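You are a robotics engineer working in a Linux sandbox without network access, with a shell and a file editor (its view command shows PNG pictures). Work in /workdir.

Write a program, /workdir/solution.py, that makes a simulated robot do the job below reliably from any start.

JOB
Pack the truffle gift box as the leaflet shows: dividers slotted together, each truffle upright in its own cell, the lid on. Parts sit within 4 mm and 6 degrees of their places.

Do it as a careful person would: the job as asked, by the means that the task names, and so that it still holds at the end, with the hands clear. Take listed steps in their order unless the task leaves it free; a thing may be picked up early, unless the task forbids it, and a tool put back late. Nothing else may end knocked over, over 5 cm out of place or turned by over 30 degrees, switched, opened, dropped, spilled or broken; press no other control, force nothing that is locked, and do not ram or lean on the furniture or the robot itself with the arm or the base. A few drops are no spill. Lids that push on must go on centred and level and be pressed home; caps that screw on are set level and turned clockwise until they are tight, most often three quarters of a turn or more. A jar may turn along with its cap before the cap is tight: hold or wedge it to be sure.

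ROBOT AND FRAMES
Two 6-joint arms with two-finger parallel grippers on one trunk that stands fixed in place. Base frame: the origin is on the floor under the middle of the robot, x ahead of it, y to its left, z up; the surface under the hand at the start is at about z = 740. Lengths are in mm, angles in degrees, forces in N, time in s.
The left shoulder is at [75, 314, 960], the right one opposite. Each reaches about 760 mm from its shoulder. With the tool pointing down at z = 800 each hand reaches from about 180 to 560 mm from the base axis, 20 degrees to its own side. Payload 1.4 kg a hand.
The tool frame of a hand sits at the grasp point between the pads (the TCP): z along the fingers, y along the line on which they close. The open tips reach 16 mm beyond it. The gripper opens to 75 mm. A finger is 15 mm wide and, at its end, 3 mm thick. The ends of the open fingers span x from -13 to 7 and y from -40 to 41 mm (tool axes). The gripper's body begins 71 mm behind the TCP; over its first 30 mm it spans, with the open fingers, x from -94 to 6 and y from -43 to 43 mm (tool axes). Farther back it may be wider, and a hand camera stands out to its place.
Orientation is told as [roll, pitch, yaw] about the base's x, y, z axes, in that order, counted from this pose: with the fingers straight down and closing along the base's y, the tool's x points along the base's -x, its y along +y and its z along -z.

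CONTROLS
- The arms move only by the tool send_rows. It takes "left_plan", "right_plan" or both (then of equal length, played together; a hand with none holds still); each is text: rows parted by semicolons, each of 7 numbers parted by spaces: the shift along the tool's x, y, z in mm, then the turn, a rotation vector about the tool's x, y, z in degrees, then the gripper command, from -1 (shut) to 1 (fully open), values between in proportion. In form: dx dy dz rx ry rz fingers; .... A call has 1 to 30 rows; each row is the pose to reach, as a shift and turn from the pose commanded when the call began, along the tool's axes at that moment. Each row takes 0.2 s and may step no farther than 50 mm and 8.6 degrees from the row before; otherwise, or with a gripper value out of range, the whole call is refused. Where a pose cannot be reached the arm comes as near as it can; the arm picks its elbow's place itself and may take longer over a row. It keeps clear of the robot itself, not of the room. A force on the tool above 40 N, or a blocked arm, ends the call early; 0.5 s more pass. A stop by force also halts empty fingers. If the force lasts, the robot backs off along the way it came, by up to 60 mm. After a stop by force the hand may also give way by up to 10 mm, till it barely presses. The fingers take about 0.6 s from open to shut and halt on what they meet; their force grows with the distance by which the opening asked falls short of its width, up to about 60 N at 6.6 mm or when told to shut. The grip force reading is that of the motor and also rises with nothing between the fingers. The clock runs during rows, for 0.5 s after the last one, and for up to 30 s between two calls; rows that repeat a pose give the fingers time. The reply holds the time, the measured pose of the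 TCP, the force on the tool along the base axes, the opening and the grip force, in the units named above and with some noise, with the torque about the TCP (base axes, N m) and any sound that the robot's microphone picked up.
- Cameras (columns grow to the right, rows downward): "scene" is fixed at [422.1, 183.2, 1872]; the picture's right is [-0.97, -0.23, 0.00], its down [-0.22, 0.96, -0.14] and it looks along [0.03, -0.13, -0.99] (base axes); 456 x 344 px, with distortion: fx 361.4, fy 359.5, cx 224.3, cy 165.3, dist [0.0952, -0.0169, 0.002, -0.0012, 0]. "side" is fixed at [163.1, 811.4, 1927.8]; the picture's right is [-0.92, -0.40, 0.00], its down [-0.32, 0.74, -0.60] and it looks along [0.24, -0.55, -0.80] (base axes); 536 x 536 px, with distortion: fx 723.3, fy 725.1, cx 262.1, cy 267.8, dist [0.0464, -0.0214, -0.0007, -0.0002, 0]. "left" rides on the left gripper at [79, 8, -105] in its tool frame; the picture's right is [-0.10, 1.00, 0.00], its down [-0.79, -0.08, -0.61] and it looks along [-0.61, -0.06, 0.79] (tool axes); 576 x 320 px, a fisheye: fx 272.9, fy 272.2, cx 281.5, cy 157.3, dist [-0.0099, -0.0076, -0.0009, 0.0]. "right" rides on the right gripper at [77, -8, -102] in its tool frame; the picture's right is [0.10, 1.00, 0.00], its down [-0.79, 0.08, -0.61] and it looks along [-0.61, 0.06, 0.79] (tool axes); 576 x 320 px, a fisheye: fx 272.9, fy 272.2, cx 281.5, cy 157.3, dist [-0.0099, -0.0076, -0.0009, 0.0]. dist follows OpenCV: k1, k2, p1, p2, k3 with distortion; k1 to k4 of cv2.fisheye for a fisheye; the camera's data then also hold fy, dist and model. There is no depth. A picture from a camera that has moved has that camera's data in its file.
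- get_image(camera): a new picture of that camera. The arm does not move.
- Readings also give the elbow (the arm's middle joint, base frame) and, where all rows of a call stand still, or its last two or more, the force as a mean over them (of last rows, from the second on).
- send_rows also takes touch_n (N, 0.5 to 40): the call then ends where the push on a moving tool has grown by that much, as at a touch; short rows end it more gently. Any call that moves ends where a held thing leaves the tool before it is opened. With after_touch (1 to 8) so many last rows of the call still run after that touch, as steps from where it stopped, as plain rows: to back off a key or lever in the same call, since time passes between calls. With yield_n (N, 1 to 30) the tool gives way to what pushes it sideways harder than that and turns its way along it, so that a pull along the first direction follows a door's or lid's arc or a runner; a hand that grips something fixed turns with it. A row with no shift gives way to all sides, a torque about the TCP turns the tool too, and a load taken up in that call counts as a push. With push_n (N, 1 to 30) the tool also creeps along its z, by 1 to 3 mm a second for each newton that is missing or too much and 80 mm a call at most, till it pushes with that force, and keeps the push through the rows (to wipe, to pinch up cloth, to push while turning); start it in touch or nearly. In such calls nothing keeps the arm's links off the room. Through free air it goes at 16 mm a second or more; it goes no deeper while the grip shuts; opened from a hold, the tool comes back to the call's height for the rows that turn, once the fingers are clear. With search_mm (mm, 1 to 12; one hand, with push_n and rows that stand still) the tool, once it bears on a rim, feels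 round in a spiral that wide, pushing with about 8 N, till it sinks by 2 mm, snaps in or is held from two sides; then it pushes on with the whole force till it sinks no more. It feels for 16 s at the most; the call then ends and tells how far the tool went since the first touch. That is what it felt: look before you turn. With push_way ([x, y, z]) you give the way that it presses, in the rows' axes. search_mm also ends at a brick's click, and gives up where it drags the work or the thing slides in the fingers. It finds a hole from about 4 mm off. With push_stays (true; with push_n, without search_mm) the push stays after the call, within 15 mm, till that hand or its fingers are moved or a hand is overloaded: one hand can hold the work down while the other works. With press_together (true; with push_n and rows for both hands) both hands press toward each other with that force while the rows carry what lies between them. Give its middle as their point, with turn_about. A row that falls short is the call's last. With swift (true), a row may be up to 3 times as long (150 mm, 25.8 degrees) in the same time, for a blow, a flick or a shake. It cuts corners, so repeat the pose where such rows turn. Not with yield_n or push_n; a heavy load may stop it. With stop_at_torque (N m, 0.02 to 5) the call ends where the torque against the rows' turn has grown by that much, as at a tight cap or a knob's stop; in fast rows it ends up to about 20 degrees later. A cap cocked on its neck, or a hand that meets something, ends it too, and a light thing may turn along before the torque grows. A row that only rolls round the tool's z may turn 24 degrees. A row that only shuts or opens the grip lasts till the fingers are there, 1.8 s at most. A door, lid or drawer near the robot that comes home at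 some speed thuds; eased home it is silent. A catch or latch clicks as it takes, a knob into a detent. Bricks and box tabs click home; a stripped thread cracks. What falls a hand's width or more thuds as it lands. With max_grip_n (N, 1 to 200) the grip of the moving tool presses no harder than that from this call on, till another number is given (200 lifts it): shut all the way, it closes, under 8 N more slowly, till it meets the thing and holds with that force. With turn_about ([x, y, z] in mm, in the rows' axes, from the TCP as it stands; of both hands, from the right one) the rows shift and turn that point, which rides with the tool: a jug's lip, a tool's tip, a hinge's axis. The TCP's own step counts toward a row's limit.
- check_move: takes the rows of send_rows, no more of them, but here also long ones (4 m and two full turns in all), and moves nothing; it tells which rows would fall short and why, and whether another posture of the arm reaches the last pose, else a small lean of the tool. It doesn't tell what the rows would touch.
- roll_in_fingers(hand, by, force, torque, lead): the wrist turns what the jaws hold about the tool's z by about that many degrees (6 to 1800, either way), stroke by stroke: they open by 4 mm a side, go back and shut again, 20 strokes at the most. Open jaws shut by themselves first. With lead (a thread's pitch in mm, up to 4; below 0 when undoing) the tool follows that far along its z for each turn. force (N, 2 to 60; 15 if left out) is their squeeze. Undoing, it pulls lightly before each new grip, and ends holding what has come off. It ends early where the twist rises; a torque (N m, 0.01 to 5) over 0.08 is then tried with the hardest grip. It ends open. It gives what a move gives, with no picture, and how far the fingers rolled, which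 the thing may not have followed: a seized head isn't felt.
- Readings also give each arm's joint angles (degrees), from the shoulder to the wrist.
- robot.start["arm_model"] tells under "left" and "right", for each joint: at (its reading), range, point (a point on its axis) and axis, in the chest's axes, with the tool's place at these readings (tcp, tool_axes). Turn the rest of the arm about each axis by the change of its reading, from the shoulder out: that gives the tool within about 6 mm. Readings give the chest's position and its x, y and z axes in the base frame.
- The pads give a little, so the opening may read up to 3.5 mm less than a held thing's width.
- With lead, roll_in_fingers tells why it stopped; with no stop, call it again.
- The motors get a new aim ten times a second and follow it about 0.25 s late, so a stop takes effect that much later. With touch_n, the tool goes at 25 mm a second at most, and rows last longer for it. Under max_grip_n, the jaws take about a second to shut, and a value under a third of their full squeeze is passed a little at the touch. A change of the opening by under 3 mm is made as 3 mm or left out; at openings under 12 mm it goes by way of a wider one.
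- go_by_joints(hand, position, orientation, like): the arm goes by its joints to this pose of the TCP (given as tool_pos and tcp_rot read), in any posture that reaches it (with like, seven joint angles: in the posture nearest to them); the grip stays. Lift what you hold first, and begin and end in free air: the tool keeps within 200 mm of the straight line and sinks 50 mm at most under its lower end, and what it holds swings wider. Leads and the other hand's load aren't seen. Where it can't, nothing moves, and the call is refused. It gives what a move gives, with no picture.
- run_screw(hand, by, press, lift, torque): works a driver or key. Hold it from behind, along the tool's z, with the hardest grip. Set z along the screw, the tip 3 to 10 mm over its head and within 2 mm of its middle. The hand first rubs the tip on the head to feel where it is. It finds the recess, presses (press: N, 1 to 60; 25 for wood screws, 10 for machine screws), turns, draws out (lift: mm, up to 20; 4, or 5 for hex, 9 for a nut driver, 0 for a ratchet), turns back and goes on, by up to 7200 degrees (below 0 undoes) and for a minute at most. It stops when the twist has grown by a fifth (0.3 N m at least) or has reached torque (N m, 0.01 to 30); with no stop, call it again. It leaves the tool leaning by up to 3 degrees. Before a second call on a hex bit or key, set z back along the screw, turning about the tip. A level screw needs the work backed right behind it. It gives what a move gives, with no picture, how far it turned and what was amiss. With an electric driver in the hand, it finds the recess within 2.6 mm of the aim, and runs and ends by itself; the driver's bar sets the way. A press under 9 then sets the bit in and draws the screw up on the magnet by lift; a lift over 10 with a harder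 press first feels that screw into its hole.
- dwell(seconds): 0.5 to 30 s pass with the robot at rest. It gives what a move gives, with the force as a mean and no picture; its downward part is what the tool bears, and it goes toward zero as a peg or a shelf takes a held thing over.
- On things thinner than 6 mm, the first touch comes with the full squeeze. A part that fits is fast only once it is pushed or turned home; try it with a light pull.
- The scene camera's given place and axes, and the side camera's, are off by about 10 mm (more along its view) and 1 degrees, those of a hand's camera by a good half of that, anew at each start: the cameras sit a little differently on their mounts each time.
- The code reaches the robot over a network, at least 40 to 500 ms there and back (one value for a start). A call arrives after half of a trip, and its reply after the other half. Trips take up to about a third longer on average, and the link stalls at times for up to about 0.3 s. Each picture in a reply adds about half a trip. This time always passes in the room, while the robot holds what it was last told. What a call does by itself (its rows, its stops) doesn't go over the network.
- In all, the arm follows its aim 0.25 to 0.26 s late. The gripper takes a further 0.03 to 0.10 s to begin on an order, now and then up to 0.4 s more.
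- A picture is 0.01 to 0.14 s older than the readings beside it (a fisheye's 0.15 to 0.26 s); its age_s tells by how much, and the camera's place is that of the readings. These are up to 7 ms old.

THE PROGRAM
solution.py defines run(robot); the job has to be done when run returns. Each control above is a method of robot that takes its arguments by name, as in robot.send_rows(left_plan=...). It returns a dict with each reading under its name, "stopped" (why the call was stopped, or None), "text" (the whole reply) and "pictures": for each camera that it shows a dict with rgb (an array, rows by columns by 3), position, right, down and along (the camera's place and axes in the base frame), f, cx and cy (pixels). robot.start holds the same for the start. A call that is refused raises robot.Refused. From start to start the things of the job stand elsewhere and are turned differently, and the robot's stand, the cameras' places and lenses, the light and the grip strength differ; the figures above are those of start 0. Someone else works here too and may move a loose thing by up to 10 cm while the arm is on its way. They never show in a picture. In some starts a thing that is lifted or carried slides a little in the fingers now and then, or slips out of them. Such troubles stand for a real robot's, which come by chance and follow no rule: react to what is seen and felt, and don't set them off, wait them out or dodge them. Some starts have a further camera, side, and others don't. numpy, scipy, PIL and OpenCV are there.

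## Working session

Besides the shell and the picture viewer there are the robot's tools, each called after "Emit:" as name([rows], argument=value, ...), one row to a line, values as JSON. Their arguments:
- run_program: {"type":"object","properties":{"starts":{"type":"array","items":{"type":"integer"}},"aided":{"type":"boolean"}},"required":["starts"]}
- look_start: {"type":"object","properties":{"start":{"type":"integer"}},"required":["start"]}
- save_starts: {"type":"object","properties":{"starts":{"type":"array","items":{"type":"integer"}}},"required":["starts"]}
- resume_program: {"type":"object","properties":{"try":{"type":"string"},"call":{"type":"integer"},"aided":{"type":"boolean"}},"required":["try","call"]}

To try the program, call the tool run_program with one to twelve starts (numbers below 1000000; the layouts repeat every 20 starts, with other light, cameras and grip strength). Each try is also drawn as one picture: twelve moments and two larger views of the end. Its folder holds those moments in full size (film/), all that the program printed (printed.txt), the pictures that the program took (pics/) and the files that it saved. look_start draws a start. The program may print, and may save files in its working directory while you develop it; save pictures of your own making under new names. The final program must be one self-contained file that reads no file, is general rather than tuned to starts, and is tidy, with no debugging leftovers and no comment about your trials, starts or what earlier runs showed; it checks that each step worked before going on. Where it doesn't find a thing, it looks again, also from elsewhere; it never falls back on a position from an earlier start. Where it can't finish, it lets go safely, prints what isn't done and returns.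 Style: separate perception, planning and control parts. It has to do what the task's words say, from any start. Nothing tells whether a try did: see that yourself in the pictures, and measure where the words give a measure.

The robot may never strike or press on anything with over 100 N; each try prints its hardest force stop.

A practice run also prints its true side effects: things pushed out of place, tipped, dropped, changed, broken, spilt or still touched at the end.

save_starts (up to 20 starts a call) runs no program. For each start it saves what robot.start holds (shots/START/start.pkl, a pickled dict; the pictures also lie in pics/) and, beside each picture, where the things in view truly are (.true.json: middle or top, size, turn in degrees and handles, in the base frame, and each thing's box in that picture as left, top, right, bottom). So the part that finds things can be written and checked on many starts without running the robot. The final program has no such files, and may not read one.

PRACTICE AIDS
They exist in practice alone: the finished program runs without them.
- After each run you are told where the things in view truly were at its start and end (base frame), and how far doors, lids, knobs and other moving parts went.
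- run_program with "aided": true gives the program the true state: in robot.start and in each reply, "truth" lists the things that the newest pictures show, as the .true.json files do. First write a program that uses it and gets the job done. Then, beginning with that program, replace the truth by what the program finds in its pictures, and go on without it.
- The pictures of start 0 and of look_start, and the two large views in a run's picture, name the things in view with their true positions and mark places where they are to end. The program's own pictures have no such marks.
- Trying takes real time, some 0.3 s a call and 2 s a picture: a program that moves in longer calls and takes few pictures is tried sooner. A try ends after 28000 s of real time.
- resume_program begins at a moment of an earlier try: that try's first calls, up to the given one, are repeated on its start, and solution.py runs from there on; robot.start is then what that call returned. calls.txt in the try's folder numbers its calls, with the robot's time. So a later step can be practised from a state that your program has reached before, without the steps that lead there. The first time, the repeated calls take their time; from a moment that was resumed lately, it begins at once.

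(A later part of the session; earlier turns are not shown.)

```bash
cd /workdir; cat src/55_plan.py src/60_arm.py
```

```text
# ======================================================================
# Planning
# ======================================================================

WORK_PLACE = (400.0, 10.0)
TOLERANCE = 3.0                               # a truffle that is seen farther off is centred anew
CLEAR = BOX_SIZE[2] + 36                      # a carried card's foot above the table
HOVER = RIB_TOP + 2.5                         # the same, just before it meets a slot
IN_CELL = 2 * TRUFFLE_RADIUS + 1.5            # an opening that frees a truffle and still fits a cell
RELEASE = (1.2, 0.0, 5.5)                     # where a truffle is let go: high, so that the open fingers don't wedge
IN_PLANE = np.array([1, 0, 1, 0, 1, 0])        # how a card can move between the pads
WINDOW = (RIB_TOP + BOX_SIZE[2]) / 2          # between the dividers' tops and the box's rim


def parking_pose(side):
    return tool_pose((280, 310 * side, TABLE_Z + 130))


def at_work_place(box, within, turned):
    return np.hypot(*(box.pose[:2, 3] - WORK_PLACE)) < within and abs(wrap(heading(box.pose) - 90, 180)) < turned


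def bearing(arm, T):
    x, y = T[:2, 3] - arm.chain.root[:2]
    return np.degrees(np.arctan2(y, x))


def facing(T, direction):
    """The pose of a thing that is alike end for end, with its x axis as near to the direction as can be."""
    return T @ turn(z=180) if abs(wrap(heading(T) - direction)) > 90 else T


def facing_on(site, place, direction):
    return inverse(site.pose) @ facing(site.pose @ place, direction)


def tips_at(point, yaw=0.0, pitch=0.0, roll=0.0):
    """The tool pose that has its fingertips at the point."""
    return tool_pose(point, yaw, pitch, roll) @ shift(z=-FINGERTIP)


def least_lean(arm, make, most=45):
    """Of the poses make(angle), that with the least angle which the arm reaches."""
    return next((make(angle) for angle in range(0, most, 2) if arm.reaches(make(angle))), make(most))


def viewpoint(arm, site, ahead, aside, height, yaw=0.0, pitch=10.0):
    """A tool pose near the site, told as the arm faces it."""
    frame = flat_pose(*site.pose[:2, 3], TABLE_Z, bearing(arm, site.pose))
    return least_lean(arm, lambda more: frame @ tool_pose((ahead, aside, height), yaw, pitch + more))


def watching_pose(arm, box):
    """Beside the box, clear of the other hand."""
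    x, y = box.pose[:2, 3]
    return tool_pose((x - 10, y + 185 * arm.side, TABLE_Z + 125), -25 * arm.side, 16)


def wall_grip(arm, end, depth):
    """The tool pose that pinches the box's wall at this end, in that end's frame."""
    wall = (BOX_SIZE[0] - BOX_WALL / 2, 0, BOX_SIZE[2] - depth)
    return inverse(end) @ least_lean(arm, lambda pitch: end @ tips_at(wall, -90 * arm.side, 18 + pitch))


def card_grip(card, along=0.0, depth=9.0, pitch=0.0, roll=0.0):
    """The tool pose whose fingers straddle a standing card's top."""
    return card @ shift(along, 0, CARD_HEIGHT - depth / 2) @ tips_at((0, 0, 0), 0, pitch, roll) @ shift(z=depth / 2)


def card_pinch(shape):
    """How a card is held, in its own frame; the end next to the camera stays in view."""
    return card_grip(np.eye(4), -24) if shape is LONG_DIVIDER else card_grip(np.eye(4), pitch=12)


def card_rest(shape, place):
    """Where a card can be stood askew in the box, to make it level in the fingers."""
    if shape is LONG_DIVIDER:
        return place @ turn(z=24)
    way = 1 if place[:2, 3] @ place[:2, 1] < 1 else -1
    return flat_pose(0, 0, BOX_WALL + CARD_HEIGHT, heading(place) + 45 * way)


def centred(held, point):
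    """A thing's pose in the tool frame once the fingers have shut on this point of it."""
    return shift(y=-apply(held, point)[1]) @ held


def at_height(T, z):
    return shift(z=z - T[2, 3]) @ T


def truffle_grip(cell):
    """How a truffle is held for this cell, in its own frame: the hand leans clear of the walls."""
    u, v = cell[:2, 3]
    corner = abs(u) > CELL and abs(v) > CELL / 2
    return tips_at(Truffle.CENTRE, pitch=20, roll=9 * np.sign(cell[:2, 3] @ cell[:2, 1]) * corner) @ shift(z=2.5)


def centring_pinch(arm, box, truffle, cell):
    """The tool pose, in the box's frame, and the opening at which the closing fingers push a truffle to its cell's middle.

    They close along the larger part of its offset, and stay as high on its top as that offset needs.
    """
    off = truffle.place[:2, 3] - cell[:2, 3]
    frame = facing_on(box, flat_pose(*cell[:3, 3], 90 if abs(off[0]) > abs(off[1]) else 0), -45 * arm.side)
    along, across = off @ frame[:2, :2]
    outward = cell[:2, 3] @ frame[:2, 1]
    roll = 5 * np.sign(outward) * (abs(outward) > 0.75 * CELL)
    half = np.clip(IN_CELL / 2 - 1 - abs(across), 9, 11.3)
    middle, height = Truffle.CENTRE + (along / 2, 0, 0), np.sqrt(TRUFFLE_RADIUS ** 2 - half ** 2)
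    tool = least_lean(arm, lambda pitch: box.pose @ frame @ tips_at(middle, 0, pitch, roll) @ shift(z=-height))
    return inverse(box.pose) @ tool, 2 * half - 1.5


def lid_seat(box):
    return facing_on(box, shift(z=BOX_SIZE[2] - LID_SKIRT), 90)


def knob_grip(lid, pitch):
    return lid @ tips_at((0, 0, (KNOB_FOOT + KNOB_TOP) / 2), -90, pitch) @ shift(z=9)


def leaflet():
    """The parts in their order, as (kind, place in the box's frame)."""
    cells = {"carob": [(1.5, 1), (-1.5, 1), (1.5, -1), (-1.5, -1)],
             "coconut": [(1.5, 0), (-1.5, 0), (0.5, 1), (-0.5, -1)],
             "raspberry": [(0.5, 0), (-0.5, 0), (-0.5, 1), (0.5, -1)]}
    return ([("long divider", flat_pose(0, v * CELL, BOX_WALL, 0)) for v in (0.5, -0.5)]
            + [("short divider", flat_pose(u * CELL, 0, BOX_WALL, 90)) for u in (0, 1, -1)]
            + [(kind, flat_pose(u * CELL, v * CELL, BOX_WALL, 90 if v else 0)) for kind in FLAVOURS for u, v in cells[kind]])


# ======================================================================
# Control
# ======================================================================

class Trouble(Exception):
    """A step that could not be done."""


class Arm:
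    """One arm. Callers give true poses; the readings differ from them by errors that the eye finds."""

    OPEN = 74.8

    def __init__(self, robot, hand):
        self.robot, self.hand = robot, hand
        self.side = 1 if hand == "left" else -1
        self.chain = Kinematics(self.side)
        self.set_errors(np.zeros(3), np.zeros(3))
        self._take(robot.start)
        self.aim = self.read_pose
        self.asked_opening = self.OPEN
        self.eye = Eye(robot, self)
        self.load = self.site = None

    def _take(self, reply):
        turned = Rotation.from_euler("xyz", reply[self.hand + "_tcp_rot"], degrees=True).as_matrix()
        self.read_pose = pose(reply[self.hand + "_tool_pos"], turned @ FINGERS_DOWN)
        self.opening = reply[self.hand + "_gripper_width"]
        self.force = np.array(reply[self.hand + "_ft_force"])
        self.reply = reply

    def _call(self, control, **arguments):
        try:
            self._take(control(**arguments))
        except self.robot.Refused as refusal:
            raise Trouble("the %s arm refused: %s" % (self.hand, refusal))

    def set_errors(self, wrist, drift):
        self.offsets = np.concatenate([np.zeros(3), wrist])
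        self.drift, self.lean = np.array(drift, float), np.eye(3)
        self.corrections = {}

    def attend(self, site):
        """The errors differ with the posture, so each site keeps its own corrections."""
        self.corrections[self.site] = self.drift, self.lean
        self.site = site
        self.drift, self.lean = self.corrections.get(site, (self.drift, self.lean))

    def correct(self, change):
        self.drift = self.drift + change[:3]
        self.lean = rot(change[3:]) @ self.lean

    def true_pose(self, read):
        T = self.chain.forward(self.chain.solve(read)[0] + self.offsets)
        return pose(T[:3, 3] + self.drift, self.lean @ T[:3, :3])

    def joints_for(self, T):
        q, spare = self.chain.solve(pose(T[:3, 3] - self.drift, self.lean.T @ T[:3, :3]))
        return q - self.offsets, spare

    def reaches(self, T, spare=12.0):
        """Whether the pose leaves the elbow bent, both as it is read and as it truly is."""
        q, left = self.joints_for(T)
        return min(left, self.chain.solve(T)[1]) >= spare and bool(np.all((q > self.chain.LOW) & (q < self.chain.HIGH)))

    @property
    def pose(self):
        return self.true_pose(self.read_pose)

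    @property
    def goal(self):
        """Where the tool would be if nothing touched it."""
        return self.true_pose(self.aim)

    def swing_to(self, goal):
        """A long move through free air, by the joints."""
        read = self.chain.forward(self.joints_for(goal)[0])
        angles = Rotation.from_matrix(read[:3, :3] @ FINGERS_DOWN).as_euler("xyz", degrees=True)
        self._call(self.robot.go_by_joints, hand=self.hand, position=read[:3, 3].tolist(), orientation=angles.tolist())
        self.aim = read if np.linalg.norm(difference(read, self.read_pose)) < 10 else self.read_pose

    def _path(self, goals, step):
        """Joint angles, row by row: the tool goes straight while the wrist turns evenly."""
        here, path = self.goal, []
        for goal in goals:
            start, end = self.joints_for(here)[0], self.joints_for(goal)[0]
            change = difference(goal, here)
            turning = max(np.linalg.norm(change[3:]), abs(end[5] + end[0] - start[5] - start[0]))
            count = int(np.ceil(max(np.linalg.norm(change[:3]) / step, turning / min(6.0, step / 2.5), 0.5)))
            for share in np.arange(1, count + 1) / count:
                R = self.true_pose(self.chain.forward(start + share * (end - start)))[:3, :3]
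                path.append(self.chain.forward(self.joints_for(pose(here[:3, 3] + share * change[:3], R))[0]))
            here = goal
        return path

    def move(self, *goals, step=35.0, opening=None, rest=2, touching=False, **options):
        """Goes through the goals; touching tells that the hand may end short of them.

        A move that ends in free air also corrects the estimate of where the motors aim.
        """
        path = self._path(goals, step) or [self.aim]
        path += [path[-1]] * rest
        if opening is not None:
            self.asked_opening = opening
        while path:
            part, path = path[:28], path[28:]
            fingers = np.clip(2 * self.asked_opening / self.OPEN - 1, -1, 1)
            rows = [" ".join("%.3f" % v for v in (*untwist(inverse(self.aim) @ T), fingers)) for T in part]
            self._call(self.robot.send_rows, **{self.hand + "_plan": "; ".join(rows)}, **options)
            self.aim = part[-1]
            miss = difference(self.read_pose, self.aim)
            note("move", self.hand, self.pose[:3, 3], miss, self.force, self.opening, self.reply["stopped"])
            if self.reply["stopped"]:
                self.aim = self.read_pose
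                if "left the tool" in self.reply["stopped"]:
                    self.load = None
                raise Trouble("the %s arm was stopped: %s" % (self.hand, self.reply["stopped"]))
        if goals and not touching:
            if miss[2] > 3 and self.force[2] > 9:
                raise Trouble("the %s hand came down on something" % self.hand)
            short = np.linalg.norm(miss[:3])
            self.aim = displaced(self.aim, miss * (0.5 if short < 6 else 1.0))
            if short > 25:
                raise Trouble("the %s arm doesn't get there" % self.hand)

    def settle(self, goal, within=0.7, tries=4):
        """Goes to the goal and works off what the joints' friction leaves."""
        for _ in range(tries):
            self.move(goal, step=15.0, rest=1)
            miss = difference(self.pose, goal)
            if np.linalg.norm(miss[:3]) < within and np.linalg.norm(miss[3:]) < 0.6 * within:
                break

    def rise(self, by, **options):
        self.move(shift(z=by) @ self.goal, **options)

    def steered_to(self, goal):
        """Where to aim so that the tool gets to the goal, if it trails its aim as it does now."""
        return goal @ inverse(self.pose) @ self.goal

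    def sink(self, most):
        """Goes on down in short steps till something bears the tool."""
        free = np.clip(self.force[2], 0.5, 2.5)
        for _ in range(int(most / 3)):
            self.rise(-3, touching=True)
            if self.force[2] > free + 3:
                break

    def fingers(self, opening, rest=3, **options):
        self.move(opening=opening, rest=rest, **options)

    def grip(self, site, thing, force):
        """Shuts the fingers on a thing of the site."""
        self.fingers(0, rest=7, max_grip_n=force)
        site.things = [other for other in site.things if other is not thing]
        self.load, thing.source = thing, site

    def let_go(self, opening):
        self.fingers(opening)
        self.load = None

    def park(self):
        """Goes up and back to the arm's own side, unless it is there."""
        here, goal = self.goal, parking_pose(self.side)
        if np.linalg.norm(difference(self.pose, goal)) > 20:
            self.move(at_height(here, max(here[2, 3], TABLE_Z + 110)), goal)

    def see(self, site, *spreads, **options):
        """Finds the site. A look that fails or corrects the hand by much is repeated: the arm may have swayed."""
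        for _ in range(2):
            before = self.pose
            view = self.eye.look(site, spreads or (NEAR, FAR), **options)
            change = difference(self.pose, before)
            if view and abs(change[2]) < 4.5 and np.linalg.norm(change[3:]) < 1.3:
                break
        if not view:
            raise Trouble("lost sight of the " + site.name)
        return view

    def carrying_to(self, place):
        """The tool pose that has the load at this place."""
        return place @ inverse(self.load.held)
```

```bash
cd /workdir; cat src/25_shapes.py src/45_eye.py
```

```text
# ======================================================================
# The things of the job, each in its own frame: origin under its middle, x along it
# ======================================================================

TABLE_Z = 740.0
TRAY_SIZE = np.array([154.8, 124.6, 8.0])       # half length, half width, height
BOX_SIZE = np.array([88.5, 67.5, 39.0])
BOX_WALL = 5.0
RIB_TOP = 27.0
CELL = 42.0
LID_SIZE = np.array([93.4, 72.7, 13.5])
LID_SKIRT = 9.0
KNOB_RADIUS, KNOB_FOOT, KNOB_TOP = 11.8, 22.0, 36.0
CARD_HEIGHT, CARD_THICKNESS = 22.0, 2.0
GOLD_BLOOM = 0.6                               # how much thicker a card looks in pictures
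TRUFFLE_RADIUS, TRUFFLE_MIDDLE = 14.8, 15.2
CUP_FOOT, CUP_RIM, CUP_HEIGHT = 11.0, 14.5, 13.0
FINGERTIP = 16.0


class Edges:
    """Sample points on edges, with each edge's direction and the way to its brighter side, if known."""

    def __init__(self, points=(), tangents=(), brighter=(0, 0, 0)):
        self.points = np.reshape(np.asarray(points, float), (-1, 3))
        self.tangents = np.reshape(np.asarray(tangents, float), (-1, 3))
        self.brighter = np.zeros_like(self.points) + brighter

    @staticmethod
    def line(corners, spacing=3.0, brighter=(0, 0, 0)):
        edges = Edges()
        corners = np.asarray(corners, float)
        for a, b in zip(corners[:-1], corners[1:]):
            count = max(1, int(round(np.linalg.norm(b - a) / spacing)))
            shares = (np.arange(count)[:, None] + 0.5) / count
            edges += Edges(a + shares * (b - a), np.tile(unit(b - a), (count, 1)), brighter)
        return edges

    @staticmethod
    def rectangle(x, y, z, inside=0, spacing=3.0):
        """A level rectangle; inside is 1 where it is brighter within, -1 where darker."""
        edges = Edges.line([(-x, -y, z), (x, -y, z), (x, y, z), (-x, y, z), (-x, -y, z)], spacing)
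        return Edges(edges.points, edges.tangents, inside * np.cross(UP, edges.tangents))

    def __add__(self, other):
        return Edges(np.vstack([self.points, other.points]), np.vstack([self.tangents, other.tangents]),
                     np.vstack([self.brighter, other.brighter]))

    def __getitem__(self, chosen):
        return Edges(self.points[chosen], self.tangents[chosen], self.brighter[chosen])

    def __len__(self):
        return len(self.points)

    def moved(self, T):
        return Edges(apply(T, self.points), rotate(T, self.tangents), rotate(T, self.brighter))

    def facing(self, eye):
        """The same edges, directed so that their normals in a picture point to the brighter side."""
        side = (np.cross(self.points - eye, self.tangents) * self.brighter).sum(1)
        return Edges(self.points, np.where(side[:, None] < 0, -self.tangents, self.tangents), self.brighter)

    @property
    def signed(self):
        return self.brighter.any(1)


class Shape:
    """A thing's edges, and the blocks that make up its body."""

    def __init__(self, edges, blocks):
        self.edges, self.blocks = edges, blocks

    def outline(self, eye):
        return self.edges

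    def hides(self, points, eye):
        hidden = np.zeros(len(points), bool)
        ray = np.where(np.abs(points - eye) < 1e-9, 1e-9, points - eye)
        for low, high in self.blocks:
            a, b = (np.add(low, 0.15) - eye) / ray, (np.add(high, -0.15) - eye) / ray
            enters, leaves = np.minimum(a, b).max(1), np.maximum(a, b).min(1)
            hidden |= (enters < leaves) & (enters < 1) & (leaves > 0)
        return hidden


def block(x, y, foot, top):
    return (-x, -y, foot), (x, y, top)


def uprights(x, y, foot, top, spacing=3.0):
    return sum((Edges.line([(s * x, t * y, foot), (s * x, t * y, top)], spacing) for s in (1, -1) for t in (1, -1)), Edges())


class Tray(Shape):
    def __init__(self):
        x, y, z = TRAY_SIZE
        super().__init__(Edges.rectangle(x, y, z - 0.6, 1, 6), [])

    def outline(self, eye):
        outward = np.cross(self.edges.tangents, UP)
        near = ((eye - self.edges.points) * outward).sum(1) > 0
        return self.edges[~near] + self.edges[near].moved(shift(z=1.5 - TRAY_SIZE[2]))


class Box(Shape):
    def __init__(self):
        x, y, z = BOX_SIZE
        u, v = x - BOX_WALL, y - BOX_WALL
        edges = (Edges.rectangle(x, y, z) + Edges.rectangle(u, v, z, -1) + Edges.rectangle(u, v, BOX_WALL, 0, 5)
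                 + Edges.rectangle(x, y, 0, 1, 4) + uprights(x, y, 0, z) + uprights(u, v, BOX_WALL, z))
        for end in (u - 3, 3 - u):
            for middle in (CELL / 2, -CELL / 2):
                for side in (1, -1):
                    edges += Edges.line([(end, middle + 1.6 * side, h) for h in (BOX_WALL + 2, RIB_TOP - 3)], 3, (0, side, 0))
        super().__init__(edges, [((-x, -y, 0), (x, -v, z)), ((-x, v, 0), (x, y, z)), ((-x, -y, 0), (-u, y, z)),
                                 ((u, -y, 0), (x, y, z)), block(x, y, 0, BOX_WALL)])


class Divider(Shape):
    def __init__(self, length, slots, slots_up):
        self.half = length / 2
        y, top = CARD_THICKNESS / 2, CARD_HEIGHT
        whole = [(-self.half, self.half)]
        self.stretches = stops = np.sort([*whole[0]] + [slot + side for slot in slots for side in (-2.5, 2.5)]).reshape(-1, 2)
        self.tops = sum((Edges.line([(a, 0, top), (b, 0, top)]) for a, b in (stops if slots_up else whole)), Edges())
        self.feet = sum((Edges.line([(a, 0, 0), (b, 0, 0)]) for a, b in (whole if slots_up else stops)), Edges())
        super().__init__(Edges(), [block(self.half, y, 0, top)])

    def outline(self, eye):
        edges = Edges()
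        for side in np.array([0.5, -0.5]) * (CARD_THICKNESS + GOLD_BLOOM):
            shows = eye[1] / side > 1
            line = self.feet if shows else self.tops
            edges += Edges(line.points + (0, side, 0), line.tangents, (0, -side, 0))
            for end in (self.half, -self.half):
                if shows != (eye[0] / end > 1) and abs(eye[1]) > 0.15 * eye[2]:
                    edges += Edges.line([(end, side, 1), (end, side, CARD_HEIGHT - 1)], 2.5, (-end, 0, 0))
        for end in (self.half, -self.half) if abs(eye[1]) < 0.2 * eye[2] else ():
            z = 0 if eye[0] / end > 1 else CARD_HEIGHT
            edges += Edges.line([(end, -0.3, z), (end, 0.3, z)], 0.12, (-end, 0, 0))
        return edges


class Seated(Shape):
    """A divider in the box, where its bright top shows best."""

    def __init__(self, divider):
        y = (CARD_THICKNESS + GOLD_BLOOM) / 2
        lines = [Edges.line([(a, side * y, CARD_HEIGHT), (b, side * y, CARD_HEIGHT)], 3, (0, -side, 0))
                 for a, b in divider.stretches for side in (1, -1)]
        super().__init__(sum(lines, Edges()), divider.blocks)


class Lid(Shape):
    def __init__(self):
        x, y, z = LID_SIZE
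        frame, bar = 15.4, 10.0
        pane = (x - frame - bar) / 2
        edges = Edges.rectangle(x, y, z, 1) + Edges.rectangle(x, y, 0, 0, 5) + uprights(x, y, 0, z)
        for side in (1, -1):
            edges += Edges.rectangle(pane, y - frame, z).moved(shift(side * (bar + pane)))
        super().__init__(edges, [block(x, y, 0, z), block(9, 9, z, KNOB_TOP - 1)])

    def outline(self, eye):
        across = unit(np.cross(eye, UP)) * KNOB_RADIUS
        return sum((Edges.line([side * across + (0, 0, z) for z in (KNOB_FOOT, KNOB_TOP - 3)], 2) for side in (1, -1)), self.edges)


class Truffle(Shape):
    """A ball in a cup, with its top along the axis. However it lies, its frame stays level under the ball's middle."""

    CENTRE = np.array([0, 0, TRUFFLE_MIDDLE])

    def __init__(self, axis=UP):
        self.axis = axis
        self.stance = pose(self.CENTRE, rot(unit(np.cross(UP, axis)) * np.degrees(np.arccos(axis[2])))) @ pose(-self.CENTRE)
        super().__init__(Edges(), [block(x, y, 0, 2 * TRUFFLE_MIDDLE) for x, y in ((14, 7), (11, 11), (7, 14))])

    @staticmethod
    def rims(centres, eye, count):
        """Points and tangents round the outlines of balls, lowest point first."""
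        ray = centres[..., None, :] - eye
        share = TRUFFLE_RADIUS / np.linalg.norm(ray, axis=-1, keepdims=True)
        across = unit(np.cross(ray, [0.01, 0.02, 1]))
        down = np.cross(unit(ray), across)
        angles = np.linspace(0, 2 * np.pi, count, endpoint=False)[:, None]
        outward = np.cos(angles) * down + np.sin(angles) * across
        points = centres[..., None, :] - ray * share ** 2 + outward * TRUFFLE_RADIUS * np.sqrt(1 - share ** 2)
        return points, np.cross(unit(ray), outward)

    def outline(self, eye):
        return self._upright_outline(apply(inverse(self.stance), eye)).moved(self.stance)

    def _upright_outline(self, eye):
        ball = Edges(*self.rims(self.CENTRE, eye, 44))
        edges = ball[ball.points[:, 2] > TRUFFLE_MIDDLE - 1]
        flare = (CUP_RIM - CUP_FOOT) / CUP_HEIGHT
        steepness = (CUP_FOOT + flare * eye[2]) / max(np.hypot(*eye[:2]), 1e-6)
        if abs(steepness) > 0.8:
            return edges
        angles = np.arctan2(eye[1], eye[0]) + np.linspace(-1, 1, 11) * np.arccos(steepness)
        outward = np.stack([np.cos(angles), np.sin(angles), 0 * angles], 1)
        along = np.cross(UP, outward)
        foot, rim = CUP_FOOT * outward, CUP_RIM * outward + (0, 0, CUP_HEIGHT)
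        bottom = Edges(foot, along, outward).moved(turn(z=0 if eye[2] > 0 else 180))
        edges += bottom + Edges(rim, along, UP)[1:-1]
        return sum((Edges.line([foot[k], rim[k]], 2.5, outward[k]) for k in (0, -1)), edges)

    def hides(self, points, eye):
        ray = points - eye
        along = np.clip(((self.CENTRE - eye) * ray).sum(1) / (ray * ray).sum(1), 0, 1)
        return np.linalg.norm(eye + along[:, None] * ray - self.CENTRE, axis=1) < TRUFFLE_RADIUS - 0.2


TRAY, BOX, LID, TRUFFLE = Tray(), Box(), Lid(), Truffle()
TOPPLED = [Truffle(rot([0, 0, yaw]) @ rot([0, 75, 0]) @ UP) for yaw in range(0, 360, 15)]
LONG_DIVIDER = Divider(166.0, (-CELL, 0.0, CELL), slots_up=True)
SHORT_DIVIDER = Divider(122.0, (-CELL / 2, CELL / 2), slots_up=False)
LONG_SEATED, SHORT_SEATED = Seated(LONG_DIVIDER), Seated(SHORT_DIVIDER)
CELLS = [pose((u * CELL, v * CELL, BOX_WALL)) for u in (-1.5, -0.5, 0.5, 1.5) for v in (-1, 0, 1)]
SEATED = {"long divider": LONG_SEATED, "short divider": SHORT_SEATED}


def visible_edges(parts, eye, others=()):
    """The edges of the parts, (shape, pose) each, that neither they nor the others hide from the eye.

    Edges that point at the eye don't show, nor does gold card against gold card.
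    """
    edges = sum((shape.outline(apply(inverse(T), eye)).moved(T) for shape, T in parts), Edges())
    edges = edges[np.abs((unit(edges.points - eye) * edges.tangents).sum(1)) < 0.95]
    for shape, T in list(parts) + list(others):
        back = inverse(T)
        edges = edges[~shape.hides(apply(back, edges.points), apply(back, eye))]
        if isinstance(shape, Divider) and isinstance(parts[0][0], Divider):
            backdrop = eye + 2 * (edges.points - 2 * unit(edges.brighter) - eye)
            edges = edges[~shape.hides(apply(back, backdrop), apply(back, eye))]
    return edges.facing(eye)


def finger_edges(opening):
    """The fingers' outline as their camera sees it, in the tool frame."""
    lines = [[(6, 2.3, 16), (6, 0.7, 16)], [(6, 3.2, 14.5), (6.3, 7.2, -9.7)], [(6.4, 8, -12.6), (6.7, 17.7, -37)]]
    if opening > 30:
        lines.append([(-10, 0.15, 12.5), (-43, 1.75, -26.8)])
    return sum((Edges.line([(x, side * (y + opening / 2), z) for x, y, z in line], 1.6)
                for line in lines for side in (1, -1)), Edges())


def hand_hulls(opening):
    """Convex pieces that cover the gripper, in the tool frame."""
    knuckle = [(6.4, 0, -11), (6.4, 7.5, -11), (-30, 1, -11), (-30, 7.5, -11)]
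    pieces = [knuckle + [(6, 0, 16), (6, 3, 16), (-7, 0, 16), (-7, 3, 16)],
              knuckle + [(7, 0, -70), (7, 27, -58), (7, 27, -72), (-80, 3, -70), (-80, 25, -72), (-54, 2, -40)]]
    hulls = [[(x, side * (y + opening / 2), z) for x, y, z in piece] for piece in pieces for side in (1, -1)]
    return hulls + [[(x, y, z) for x in (8, -40, -94) for y in (-46, -15, 15, 46) for z in (-66, -100)]]


class Thing:
    """A loose part; place is its pose on the site where it stands, held that in the tool frame."""

    def __init__(self, kind, shape, place):
        self.kind, self.shape, self.place = kind, shape, place
        self.held = self.source = None


class Site:
    """A tray, the box or the lid, with the things that stand on or in it."""

    def __init__(self, name, shape):
        self.name, self.shape, self.things = name, shape, []
        self.pose = self.last_seen = self.home = None

    def take_hint(self, found):
        """Takes a rough new pose, unless it only confirms the old one or lies farther off than anything gets pushed."""
        if self.pose is None:
            self.pose = found
        elif self.shape is not LID and self.last_seen is not None and apart(self.last_seen, found) > 160:
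            return
        elif apart(self.pose, found) > 25 or abs(wrap(heading(self.pose) - heading(found), 180)) > 6:
            self.pose = facing(found, heading(self.pose))

    def distance(self, thing):
        """How far ahead of the robot the thing stands."""
        return (self.pose @ thing.place)[0, 3]

    def parts(self, without=None):
        return [(thing.shape, thing.place) for thing in self.things if thing is not without]

    @property
    def truffles(self):
        return [thing for thing in self.things if isinstance(thing.shape, Truffle)]

    def hides(self, points, eye, without=None):
        return np.any([shape.hides(apply(inverse(T), points), apply(inverse(T), eye))
                       for shape, T in [(self.shape, np.eye(4))] + self.parts(without)], 0)

    def sights(self, view, eye, placer, others):
        """The edges by which the site is found. Loose cards only hide others: their places are less sure."""
        parts, sights = [(self.shape, np.eye(4))] + self.parts(), []
        for channel in {view.suited_to(shape): None for shape, _ in parts if not isinstance(shape, Divider)}:
            own = [part for part in parts if view.suited_to(part[0]) is channel]
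            rest = [part for part in parts if view.suited_to(part[0]) is not channel]
            sights.append((channel, visible_edges(own, eye, rest + list(others)), placer))
        return sights

    def fit(self, thing, views, spread=(2, 2, 1)):
        """Fits the thing's place to the views; returns how much of its outline they confirm.

        The spread is (along, across, turn). A card may also lean; its top is what counts.
        """
        others = self.parts(thing) + [(self.shape, np.eye(4))]
        top, free = shift(z=CARD_HEIGHT - 4), np.eye(6)[[0, 1, 5, 3]]
        spread = np.array([*spread, 2.0]) * ((1, 1, 0.001, 0.001) if isinstance(thing.shape, Truffle) else 1)

        def placed(x):
            return thing.place @ top @ twist(x @ free) @ inverse(top)

        def prepared(x):
            T = placed(x)
            return Fit([(view.suited_to(thing.shape), visible_edges([(thing.shape, T)], view.pose[:3, 3], others).moved(inverse(T)),
                         lambda x, back=inverse(view.pose): back @ placed(x)) for view in views], spread, x, slack=1.3)

        fit = prepared(np.zeros(4))
        fit = fit.search(draws=600, finalists=3) if max(spread) > 2 else fit.refine((4, 3))
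        fit = prepared(fit.x).refine((3, 2))
        note("fit", thing.kind, fit.support, fit.x, fit=fit if len(views) == 1 else None)
        if fit.support > 0.4:
            thing.place = thing.place @ planar(fit.x)
        return fit.support


# How far a look may correct (the site's shift, its turn, the hand's height, its lean).
NEAR, FAR, UNKNOWN = (4, 1.5, 2.5, 0.7), (35, 10, 4, 1), (18, 4, 5, 3.5)


class Eye:
    """The camera on one hand. What it sees of a site also corrects that hand's height and lean."""

    def __init__(self, robot, arm):
        self.robot, self.arm = robot, arm
        self.mount = self.told_mount = inverse(arm.read_pose) @ View(robot.start["pictures"][arm.hand]).pose
        self.grey = None

    def picture(self):
        view = View(self.robot.get_image(camera=self.arm.hand)["pictures"][self.arm.hand])
        self.arm.read_pose = view.pose @ inverse(self.told_mount)
        return view

    def fit_mount(self, shots):
        """Finds how the camera sits from pictures of the fingers, (view, opening) each."""
        back = inverse(self.mount)
        fit = Fit([(view, finger_edges(opening), lambda x: twist(x) @ back) for view, opening in shots],
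                  (4, 4, 8, 0.6, 0.6, 0.6)).search()
        note("mount", self.arm.hand, fit.support, fit.x)
        if fit.support > 0.7:
            self.mount = inverse(twist(fit.x) @ back)
        return fit.support > 0.7

    def view(self):
        """A picture with the gripper left out, posed in the tool frame."""
        view = self.picture()
        for hull in hand_hulls(self.arm.opening):
            view.hide(apply(inverse(self.mount), hull), 3)
        view.pose = self.mount
        return view

    def look(self, site, spreads=(NEAR, FAR), covers=(), keep=True, least=0.42):
        """Takes a picture and finds the site in it; returns the view, posed in the site's frame, or None.

        covers lists what else hides a part of the site, as (shape, pose in the site's frame).
        A hand that presses on something is bent: then don't keep the corrections.
        """
        view = self.view()
        hand, back, start, load = self.arm.pose, inverse(self.mount), site.pose, self.arm.load

        def change(x):
            return x[..., 3:] @ np.eye(6)[[2, 3, 4]]

        def placer(x):
            return back @ inverse(displaced(hand, change(x))) @ start @ planar(x)

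        def prepared(x, spread):
            camera = inverse(placer(x))
            others = list(covers) + ([(load.shape, camera @ back @ load.held)] if load else [])
            return Fit(site.sights(view, camera[:3, 3], placer, others), np.array(spread)[[0, 0, 1, 2, 3, 3]],
                       x, slack=1.75 if site.shape is TRAY else 1.0)

        best = None
        for spread in spreads:
            x = prepared(np.zeros(6), spread).search(draws=int(np.clip(250 * spread[0], 800, 9000))).x
            fit = prepared(x, spread).refine((3, 2))
            if best is None or fit.support > best.support + 0.03:
                best = fit
            if best.support > 0.7 and np.all(np.abs(best.x) < 2.2 * best.spread):
                break
        note("locate", self.arm.hand, site.name, best.support, best.x, fit=best)
        if best.support < least:
            return None
        view.pose = inverse(placer(best.x))
        if self.grey is None and site.shape is TRAY:
            self.grey = tray_colour(view)
        view.grey = view.grey if self.grey is None else self.grey
        if keep:
            site.pose = site.last_seen = start @ planar(best.x)
            self.arm.correct(change(best.x))
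        return view

    def hand_in(self, view):
        """The tool's pose in the frame that the view is posed in."""
        return view.pose @ inverse(self.mount)

    def in_hand(self, view, shape, guess, spread):
        """The pose of the held thing in the tool frame, or None if it isn't there."""
        start = inverse(self.mount) @ guess
        edges = visible_edges([(shape, np.eye(4))], inverse(start)[:3, 3])
        fit = Fit([(view, edges, lambda x: start @ twist(x))], spread).search(draws=800)
        note("in_hand", fit.support, fit.x, fit.deviation, fit=fit)
        return guess @ twist(fit.x) if fit.support > 0.45 else None

    def card_in_hand(self, view, shape, guess):
        """The same for a card, which shows edge on: where its gold ends tells how it lies lengthwise."""
        offsets, width = np.arange(-16, 20, 0.25), 12
        line = apply(inverse(self.mount) @ guess, np.outer(offsets - shape.half, (1, 0, 0)))
        at = view.pixels(line)
        gold = np.convolve(view.golden.colours(at)[:, 0] - DULL, np.ones(width) / width, "same")
        rise = (np.roll(gold, -width // 2) - np.roll(gold, width // 2)) * view.shows(at)
        end = width + rise[width:-width].argmax()
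        note("card", offsets[end], rise[end], np.median(gold[end:]))
        level = np.median(gold[end:])
        if level < 15:
            return None
        return guess @ shift(offsets[end]) if rise[end] > 0.55 * level else guess

    def learn(self, site, sightings):
        """Fits the arm's errors to sightings of the site: (pose read, the site's pose in the tool frame) each."""
        arm, start = self.arm, site.pose

        def misfit(x):
            arm.set_errors(x[:3], x[3:6])
            hands = [arm.true_pose(read) for read, _ in sightings]
            seen = [start @ planar(x[6:]) @ inverse(relative) for _, relative in sightings]
            drift = np.mean([hand[:3, 3] - read[:3, 3] for hand, (read, _) in zip(hands, sightings)], 0)
            return np.concatenate([difference(a, b) / (1, 1, 1.5, 0.3, 0.3, 0.3) for a, b in zip(hands, seen)]
                                  + [x[:3] / 4, drift / (1, 1, 10)])

        x = least_squares(misfit, np.zeros(9), x_scale=(1, 1, 1, 3, 3, 3, 3, 3, 1), ftol=1e-4).x
        worst = np.abs(misfit(x)).max()
        note("learn", arm.hand, x, float(worst))
        site.pose = start @ planar(x[6:])
        return worst < 4
```

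```bash
cd /workdir; cat src/10_geom.py | sed -n 1,112p | grep -v '^$'; cat src/20_kin.py | grep -v '^$'; cat dev/e11.py; cat dev/t33.py; cat dev/t35.py; cat dev/lib.py
```

```text
import copy
from contextlib import suppress
from functools import cached_property
import cv2
import numpy as np
from scipy.optimize import least_squares
from scipy.spatial.transform import Rotation
# ======================================================================
# Geometry: poses are 4 x 4 matrices, lengths mm, angles degrees
# ======================================================================
UP = np.array([0.0, 0.0, 1.0])
FINGERS_DOWN = np.diag([-1.0, 1.0, -1.0])
JOINT_AXES = np.eye(3)[[2, 1, 1, 1, 0, 2]]
def rot(vector):
    vector = np.radians(vector)
    return Rotation.from_rotvec(vector.reshape(-1, 3)).as_matrix().reshape(vector.shape + (3,))
def rot_vector(R):
    return np.degrees(Rotation.from_matrix(R).as_rotvec())
def pose(position=(0, 0, 0), R=np.eye(3)):
    T = np.zeros(np.broadcast_shapes(np.shape(position)[:-1], np.shape(R)[:-2]) + (4, 4))
    T[..., :3, :3] = R
    T[..., :3, 3] = position
    T[..., 3, 3] = 1
    return T
def shift(x=0.0, y=0.0, z=0.0):
    return pose((x, y, z))
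def turn(x=0.0, y=0.0, z=0.0):
    return pose(R=rot([x, y, z]))
def twist(x):
    """The pose (or poses) for a shift and a rotation vector, six numbers in all."""
    return pose(x[..., :3], rot(x[..., 3:6]))
def planar(x):
    """The level pose (or poses) for two shifts and a turn."""
    return twist(x[..., :3] @ np.eye(6)[[0, 1, 5]])
def untwist(T):
    return np.concatenate([T[:3, 3], rot_vector(T[:3, :3])])
def inverse(T):
    back = np.swapaxes(T[..., :3, :3], -1, -2)
    return pose(-(back @ T[..., :3, 3:])[..., 0], back)
def apply(T, points):
    points = np.asarray(points, float)
    return rotate(T, points) + (T[..., None, :3, 3] if points.ndim > 1 else T[..., :3, 3])
def difference(a, b):
    """The shift and the rotation vector that lead from pose b to pose a, along their parent's axes."""
    return np.concatenate([a[:3, 3] - b[:3, 3], rot_vector(a[:3, :3] @ b[:3, :3].T)])
def displaced(T, change):
    return pose(T[:3, 3] + change[..., :3], rot(change[..., 3:]) @ T[:3, :3])
def rotate(T, vectors):
    return vectors @ np.swapaxes(T[..., :3, :3], -1, -2)
def unit(v):
    return v / np.maximum(np.linalg.norm(v, axis=-1, keepdims=True), 1e-9)
def wrap(angle, period=360.0):
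    return (angle + period / 2) % period - period / 2
def heading(T):
    """The direction of the pose's x axis on the table."""
    return np.degrees(np.arctan2(T[1, 0], T[0, 0]))
def tilt(T):
    """The angle between the pose's z axis and the vertical."""
    return np.degrees(np.arccos(np.clip(T[2, 2], -1, 1)))
def flat_pose(x, y, z, yaw):
    return pose((x, y, z), rot([0, 0, yaw]))
def tool_pose(position, yaw=0.0, pitch=0.0, roll=0.0):
    """A tool pose whose camera looks along yaw.
    Pitch leans the fingertips away from the camera, roll to its left.
    """
    R = rot([0, 0, yaw]) @ rot([0, -pitch, 0]) @ rot([roll, 0, 0])
    return pose(position, R @ FINGERS_DOWN)
class Kinematics:
    """The arm's chain: swing, shoulder, elbow, wrist pitch, wrist roll, tool spin."""
    UPPER, FORE, WRIST = 264.0, 252.24, 74.0
    TOOL = pose((-44.0, 0.0, -166.3), FINGERS_DOWN)
    LOW = np.array([-140.0, -80.0, 12.0, -250.0, -85.0, -115.0])
    HIGH = np.array([140.0, 115.0, 158.0, -80.0, 85.0, 115.0])
    def __init__(self, side):
        self.root = np.array([60.0, 300.0 * side, 960.0])
    def frames(self, q):
        """The pose of each link at its joint, then that of the tool."""
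        offsets = (self.root, (20, 0, 0), (0, 0, self.UPPER), (0, 0, self.FORE), (0, 0, -self.WRIST), (0, 0, 0))
        frames, T = [], np.eye(4)
        for k, (offset, axis) in enumerate(zip(offsets, JOINT_AXES)):
            T = T @ pose(offset, rot(q[..., k, None] * axis))
            frames.append(T)
        return frames + [T @ self.TOOL]
    def forward(self, q):
        return self.frames(q)[-1]
    def solve(self, T):
        """The joint angles for a tool pose, and how many mm the arm has to spare."""
        wrist = T @ inverse(self.TOOL)
        x, y, z = wrist[:3, 3] - self.root
        swing = np.degrees(np.arctan2(y, x))
        pitch, roll, spin = Rotation.from_matrix(rot([0, 0, -swing]) @ wrist[:3, :3]).as_euler("YXZ", degrees=True)
        out = np.hypot(x, y) - 20 + self.WRIST * np.sin(np.radians(pitch))
        up = z + self.WRIST * np.cos(np.radians(pitch))
        span = np.hypot(out, up)
        bend = np.arccos(np.clip((span ** 2 - self.UPPER ** 2 - self.FORE ** 2) / (2 * self.UPPER * self.FORE), -1, 1))
        shoulder = np.arctan2(out, up) - np.arctan2(self.FORE * np.sin(bend), self.UPPER + self.FORE * np.cos(bend))
        shoulder, bend = np.degrees([shoulder, bend])
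        return np.array([swing, shoulder, bend, pitch - shoulder - bend, roll, spin]), self.UPPER + self.FORE - span


def drop_on_way(arm, goal, share):
    path = arm._path([goal], 35.0); k = int(round(share * len(path)))
    path = path[:k + 1] + [path[min(k, len(path) - 1)]] * 2
    rows = [" ".join("%.3f" % v for v in (*untwist(inverse(arm.aim) @ T), -1 if i < k - 1 else 0.1)) for i, T in enumerate(path)]
    arm._call(arm.robot.send_rows, **{arm.hand + "_plan": "; ".join(rows)})
    arm.aim = arm.read_pose; arm.load = None; arm.asked_opening = 41


def main(robot):
    job = restore(robot); arm, box = job.left, job.box; tray = job.trays[arm]
    shares = SHARES
    for n, share in enumerate(shares):
        name, _, kind, place = job.steps.pop(0)
        try:
            arm, thing = job.choose(kind); place = facing_on(box, place, -45 * arm.side)
            take_truffle(arm, tray, thing, place)
            arm.attend(box)
            drop_on_way(arm, arm.carrying_to(box.pose @ shift(z=48) @ place), share)
            arm.rise(30)
            look_into(arm, box)
            print(n, share, kind, [(t['name'][:3], *[int(v) for v in t['centre']], t['tilt']) for t in STATE['truth'] if 'truffle' in t['name'] and (t['tilt'] > 3 or t['centre'][2] != 763)])
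        except Trouble as e:
            print(n, 'trouble', e); arm.park(); tray.things = []
    for y in (130, 200):
        for yaw in (-40, 0, 40):
            arm.move(tool_pose((330, y - yaw, TABLE_Z + 120), yaw, 10), opening=Arm.OPEN); arm.eye.look(box)
    survey(arm, tray, box, job.lid)
    job.steps = job.plan()[10:]; save(job, 'drop')


SHARES = [0.5, 0.15, 0.8, 1.0, 0.4, 0.9, 0.6, 1.0, 0.75, 0.3]
import sys,time; sys.path.insert(0,'/workdir/dev')
import lib
from lib import *
E=looks('029_start110'); g=grey_of(E)
job=restore('/workdir/runs/029_start110/cp_drop.pkl')
lib.note=lambda tag,*a,**k: print(tag,*['%.2f'%x if isinstance(x,float) else x for x in a]) if len(sys.argv)>1 and tag in('stance','flavour') else None
for sel in ([-11,-10],[-11,-10,-9,-7,-5]):
    box=site_of(E[-11]['look']); t=time.time()
    survey_box(box,[posed(E[i],g) for i in sel],job.trays.values()); print(tell(box),time.time()-t)
tray=site_of(E[-1]['look']); tray.things=[]; t=time.time()
survey_tray(tray,[posed(e,g) for e in E[-3:]],box,job.lid); print(tell(tray),time.time()-t)
V=[posed(E[i],g) for i in sel]
ims=[]
for t in box.truffles[:2]+box.truffles[3:4]+box.truffles[6:7]+[Thing('c',TRUFFLE,pose((176.5,92.5,0)))]:
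    for v in V: ims+=patch_ims(box,v,t,110)
sheet(ims,10)
"""false alarms: tray surveys and inspections of earlier runs"""
import sys,time; sys.path.insert(0,'/workdir/dev')
import lib
from lib import *
N=[]; lib.note=lambda tag,*a,**k: N.append((tag,)+a) if tag in('flavour','stance') else None
for r in sorted(glob.glob('/workdir/runs/02[58]*')):
    r=r.split('/')[-1]; E=looks(r); g=grey_of(E)
    T=[e for e in E if e['look']['shape']=='TRAY'][:3]; tray=site_of(T[-1]['look']); tray.things=[]
    far=Site('x',BOX); far.pose=pose((0,0,0)); N.clear()
    survey_tray(tray,[posed(e,g) for e in T],far,far)
    print(r[-3:],'tray',''.join(sorted(t.kind[1] + ('!' if t.shape is not TRUFFLE else '') for t in tray.truffles)),'margin %.2f'%max(b-a for t,a,b,*_ in N if t=='stance'),end=' ')
    P=[(a,b) for a,b in zip(E,E[1:]) if b['n']==a['n']+2 and a['look']['shape']==b['look']['shape']=='BOX' and min(x['read']['left_gripper_width'] for x in (a,b))>70 and len(a['look']['things'])>=5 and not a['look']['covers'] and not b['look']['covers'] and all(x['state']['left']['pose'][2,3]<848 for x in(a,b))]
    for a,b in P[:1]+P[-1:][:len(P)-1]:
        box=site_of(b['look']); had=len(box.truffles); V=[posed(a,g),posed(b,g)]; N.clear()
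        survey_box(box,V,[tray]); sh=sorted(round(x[2],2) for x in N if x[0]=='flavour')
        print('| box',had,len(box.truffles),[x for x in tell(box) if x[3]!=745 or len(x)>4],[s for s in sh if 0.4<s<0.72],end=' ')
        box.things=[t for t in box.things if t not in box.truffles]
        for c in CELLS: check_cell(box,V,c)
        print('fresh',len(box.truffles),''.join(t.kind[1] for t in box.truffles if t.shape is not TRUFFLE),end=' ')
    print()
import glob,pickle,json,sys
_src=''.join(open(f).read() for f in sorted(glob.glob('/workdir/src/*.py')))
open('/tmp/_all.py','w').write(_src)
exec(compile(_src,'/tmp/_all.py','exec'))
np.set_printoptions(precision=2,suppress=True,linewidth=170)
def load(s): return pickle.load(open(f'/workdir/shots/{s}/start.pkl','rb'))
def from_rpy(a): return Rotation.from_euler('xyz',a,degrees=True).as_matrix()@FINGERS_DOWN
def read_pose(d,h): return pose(d[h+'_tool_pos'],from_rpy(d[h+'_tcp_rot']))
def draw(view,pts,sc=2,cols=None,crop=None):
    im=cv2.resize(view.rgb[...,::-1],None,fx=sc,fy=sc,interpolation=cv2.INTER_CUBIC)
    if not isinstance(pts,list): pts=[pts]
    for k,P in enumerate(pts):
        c=(cols or [(0,255,0),(255,0,255),(255,255,0),(0,0,255),(255,0,0)])[k%5]
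        for u in view.pixels(P):
            x,y=np.rint((u+.5)*sc-.5).astype(int)
            if 0<=x<im.shape[1] and 0<=y<im.shape[0]: im[y:y+1+(sc>2),x:x+1+(sc>2)]=c
    if view.fisheye: im=im[::-1,::-1].copy()
    if crop: im=im[int(crop[1]*sc):int(crop[3]*sc),int(crop[0]*sc):int(crop[2]*sc)]
    return im
def sheet(ims,cols,out='/tmp/a.png'):
    H=max(i.shape[0] for i in ims);W=max(i.shape[1] for i in ims)
    ims=[cv2.copyMakeBorder(i,0,H-i.shape[0],0,W-i.shape[1],0) for i in ims]
    while len(ims)%cols: ims.append(ims[0]*0)
    cv2.imwrite(out,np.vstack([np.hstack(ims[i:i+cols]) for i in range(0,len(ims),cols)]))
class ShapeFit(Fit):
    """place(x)-> list of Edges in camera frames; for identification only"""
    def __init__(s,views,place,spread):
        Fit.__init__(s,[(v,e,None) for v,e in zip(views,place(np.zeros(len(spread))))],spread);s.place=place;s.views=views
    def _outlines(s,x,stride=1): return [v.outline(e.points,e.tangents) for v,e in zip(s.views,s.place(x))]
    def _jacobian(s,at,normals):
        return np.stack([((np.vstack([v.pixels(e.points) for v,e in zip(s.views,s.place(s.x+0.01*d))])-at)*normals).sum(1)/0.01 for d in np.eye(len(s.x))],1)
NOM={'left':pose([79,7.8,-105],rot([-28.37,-31.35,91.73])),'right':pose([79,-7.8,-104.2],rot([-30.53,-27.72,81.08]))}
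def note(*a,**k): pass
KIND={'gift box':BOX,'long divider':LONG_DIVIDER,'short divider':SHORT_DIVIDER}
def true_things(log):
    """all things ever listed, by rounded position (for static scenes)"""
    out={}
    for e in log:
        for t in e['truth'] or []:
            out[(t['name'],tuple(t['centre']))]=t
    return list(out.values())
def true_part(t):
    n=t['name'];sh=KIND.get(n) or (TRUFFLE if 'truffle' in n else LID if 'lid' in n else None)
    return sh and (sh,flat_pose(*t['centre'][:2],t['foot_top_z'][0],t['yaw']))
def logged_view(e):
    v=View(e['pic']);st=e['state'][e['cam']]
    for hull in hand_hulls(e['read'][e['cam']+'_gripper_width']): v.hide(apply(inverse(st['mount']),hull),3)
    v.pose=st['pose']@st['mount'];return v
def show_fit(fit,sc=1.5):
    ims={}
    for (view,_,_),(at,_),shown,good in zip(fit.sights,fit._outlines(fit.x),fit.shown,fit.matched):
        im=ims.setdefault(id(view.rgb),cv2.resize(view.rgb[...,::-1],None,fx=sc,fy=sc,interpolation=cv2.INTER_CUBIC))
        for u,g in zip(at[shown],good[shown]):
            x,y=np.rint((u+.5)*sc-.5).astype(int);im[y:y+2,x:x+2]=(0,255,0) if g else (0,0,255)
    return [i[::-1,::-1] for i in ims.values()]
def restore(path,robot=None):
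    class U(pickle.Unpickler):
        def persistent_load(s,k): return robot if k=='robot' else {} if k=='reply' else globals()[k]
    return U(open(path,'rb')).load()[1]
def site_of(L):
    s=Site(L['shape'],globals()[L['shape']]); s.pose=L['pose']; s.things=[Thing(k,globals()[n],T) for k,n,T in L['things']]; return s
class StubArm:
    def __init__(s,e): s.hand=e['cam']; s.pose=e['state'][s.hand]['pose']; s.opening=e['read'][s.hand+'_gripper_width']; s.load=None
    def correct(s,c): s.pose=displaced(s.pose,c)
def stub_eye(e):
    eye=Eye.__new__(Eye); eye.arm=StubArm(e); eye.mount=e['state'][e['cam']]['mount']; eye.picture=lambda:View(e['pic'])
    for sh,T in held_of(e.get('look',{'held':[]})): eye.arm.load=Thing('x',sh,None); eye.arm.load.held=T
    return eye
def held_of(L): return [(globals()[n],T) for n,T in L['held']]
MAT=TRAY
def looks(r,cam='left'):
    L=pickle.load(open(f'/workdir/runs/{r}/log.pkl','rb'))
    return [e for e in L if e['cam']==cam and e.get('look') and e['look']['result'] is not None]
def posed(e,grey=None):
    v=logged_view(e); v.pose=e['look']['result']
    if grey is not None: v.grey=grey
    return v
def grey_of(E): return tray_colour(posed(next(e for e in E if e['look']['shape']=='TRAY' or e['look']['shape']=='MAT')))
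def tell(site): return [(t.kind[:3],*(site.pose@t.place)[:3,3].round().astype(int).tolist())+(() if t.shape is TRUFFLE else ('az%d'%np.degrees(np.arctan2(*(site.pose[:3,:3]@t.shape.axis)[1::-1])),'t%d'%np.degrees(np.arccos(t.shape.axis[2])))) for t in site.truffles]
PAL=np.array([(40,70,140),(255,255,255),(180,80,255),(200,0,0),(120,200,120),(60,160,60),(0,220,220)],np.uint8)
def patch_ims(site,view,t,S=100):
    c,eye=apply(t.place,Truffle.CENTRE),view.pose[:3,3]; tw=unit(eye-c); ac=unit(np.cross((0,0,1),tw)); up=np.cross(tw,ac)
    g=np.linspace(-24,24,S); P=c+g[None,:,None]*ac-g[:,None,None]*up
    col,sh=view.sample(P); m=materials(view,P); lab=PAL[m.argmax(-1)]*m.any(-1)[...,None]
    im=np.clip(col[...,::-1]*1.5,0,255).astype(np.uint8).copy(); lab=lab.astype(np.uint8)
    e=t.shape.outline(apply(inverse(t.place),eye)).moved(t.place).points; e=eye+(e-eye)*(np.linalg.norm(eye-c)/((eye-e)@tw))[:,None]
    for p in e:
        x,y=int(round(((p-c)@ac+24)/48*(S-1))),int(round((24-(p-c)@up)/48*(S-1)))
        if 0<=x<S and 0<=y<S: im[y,x]=(0,255,0)
    return [im,lab]
```

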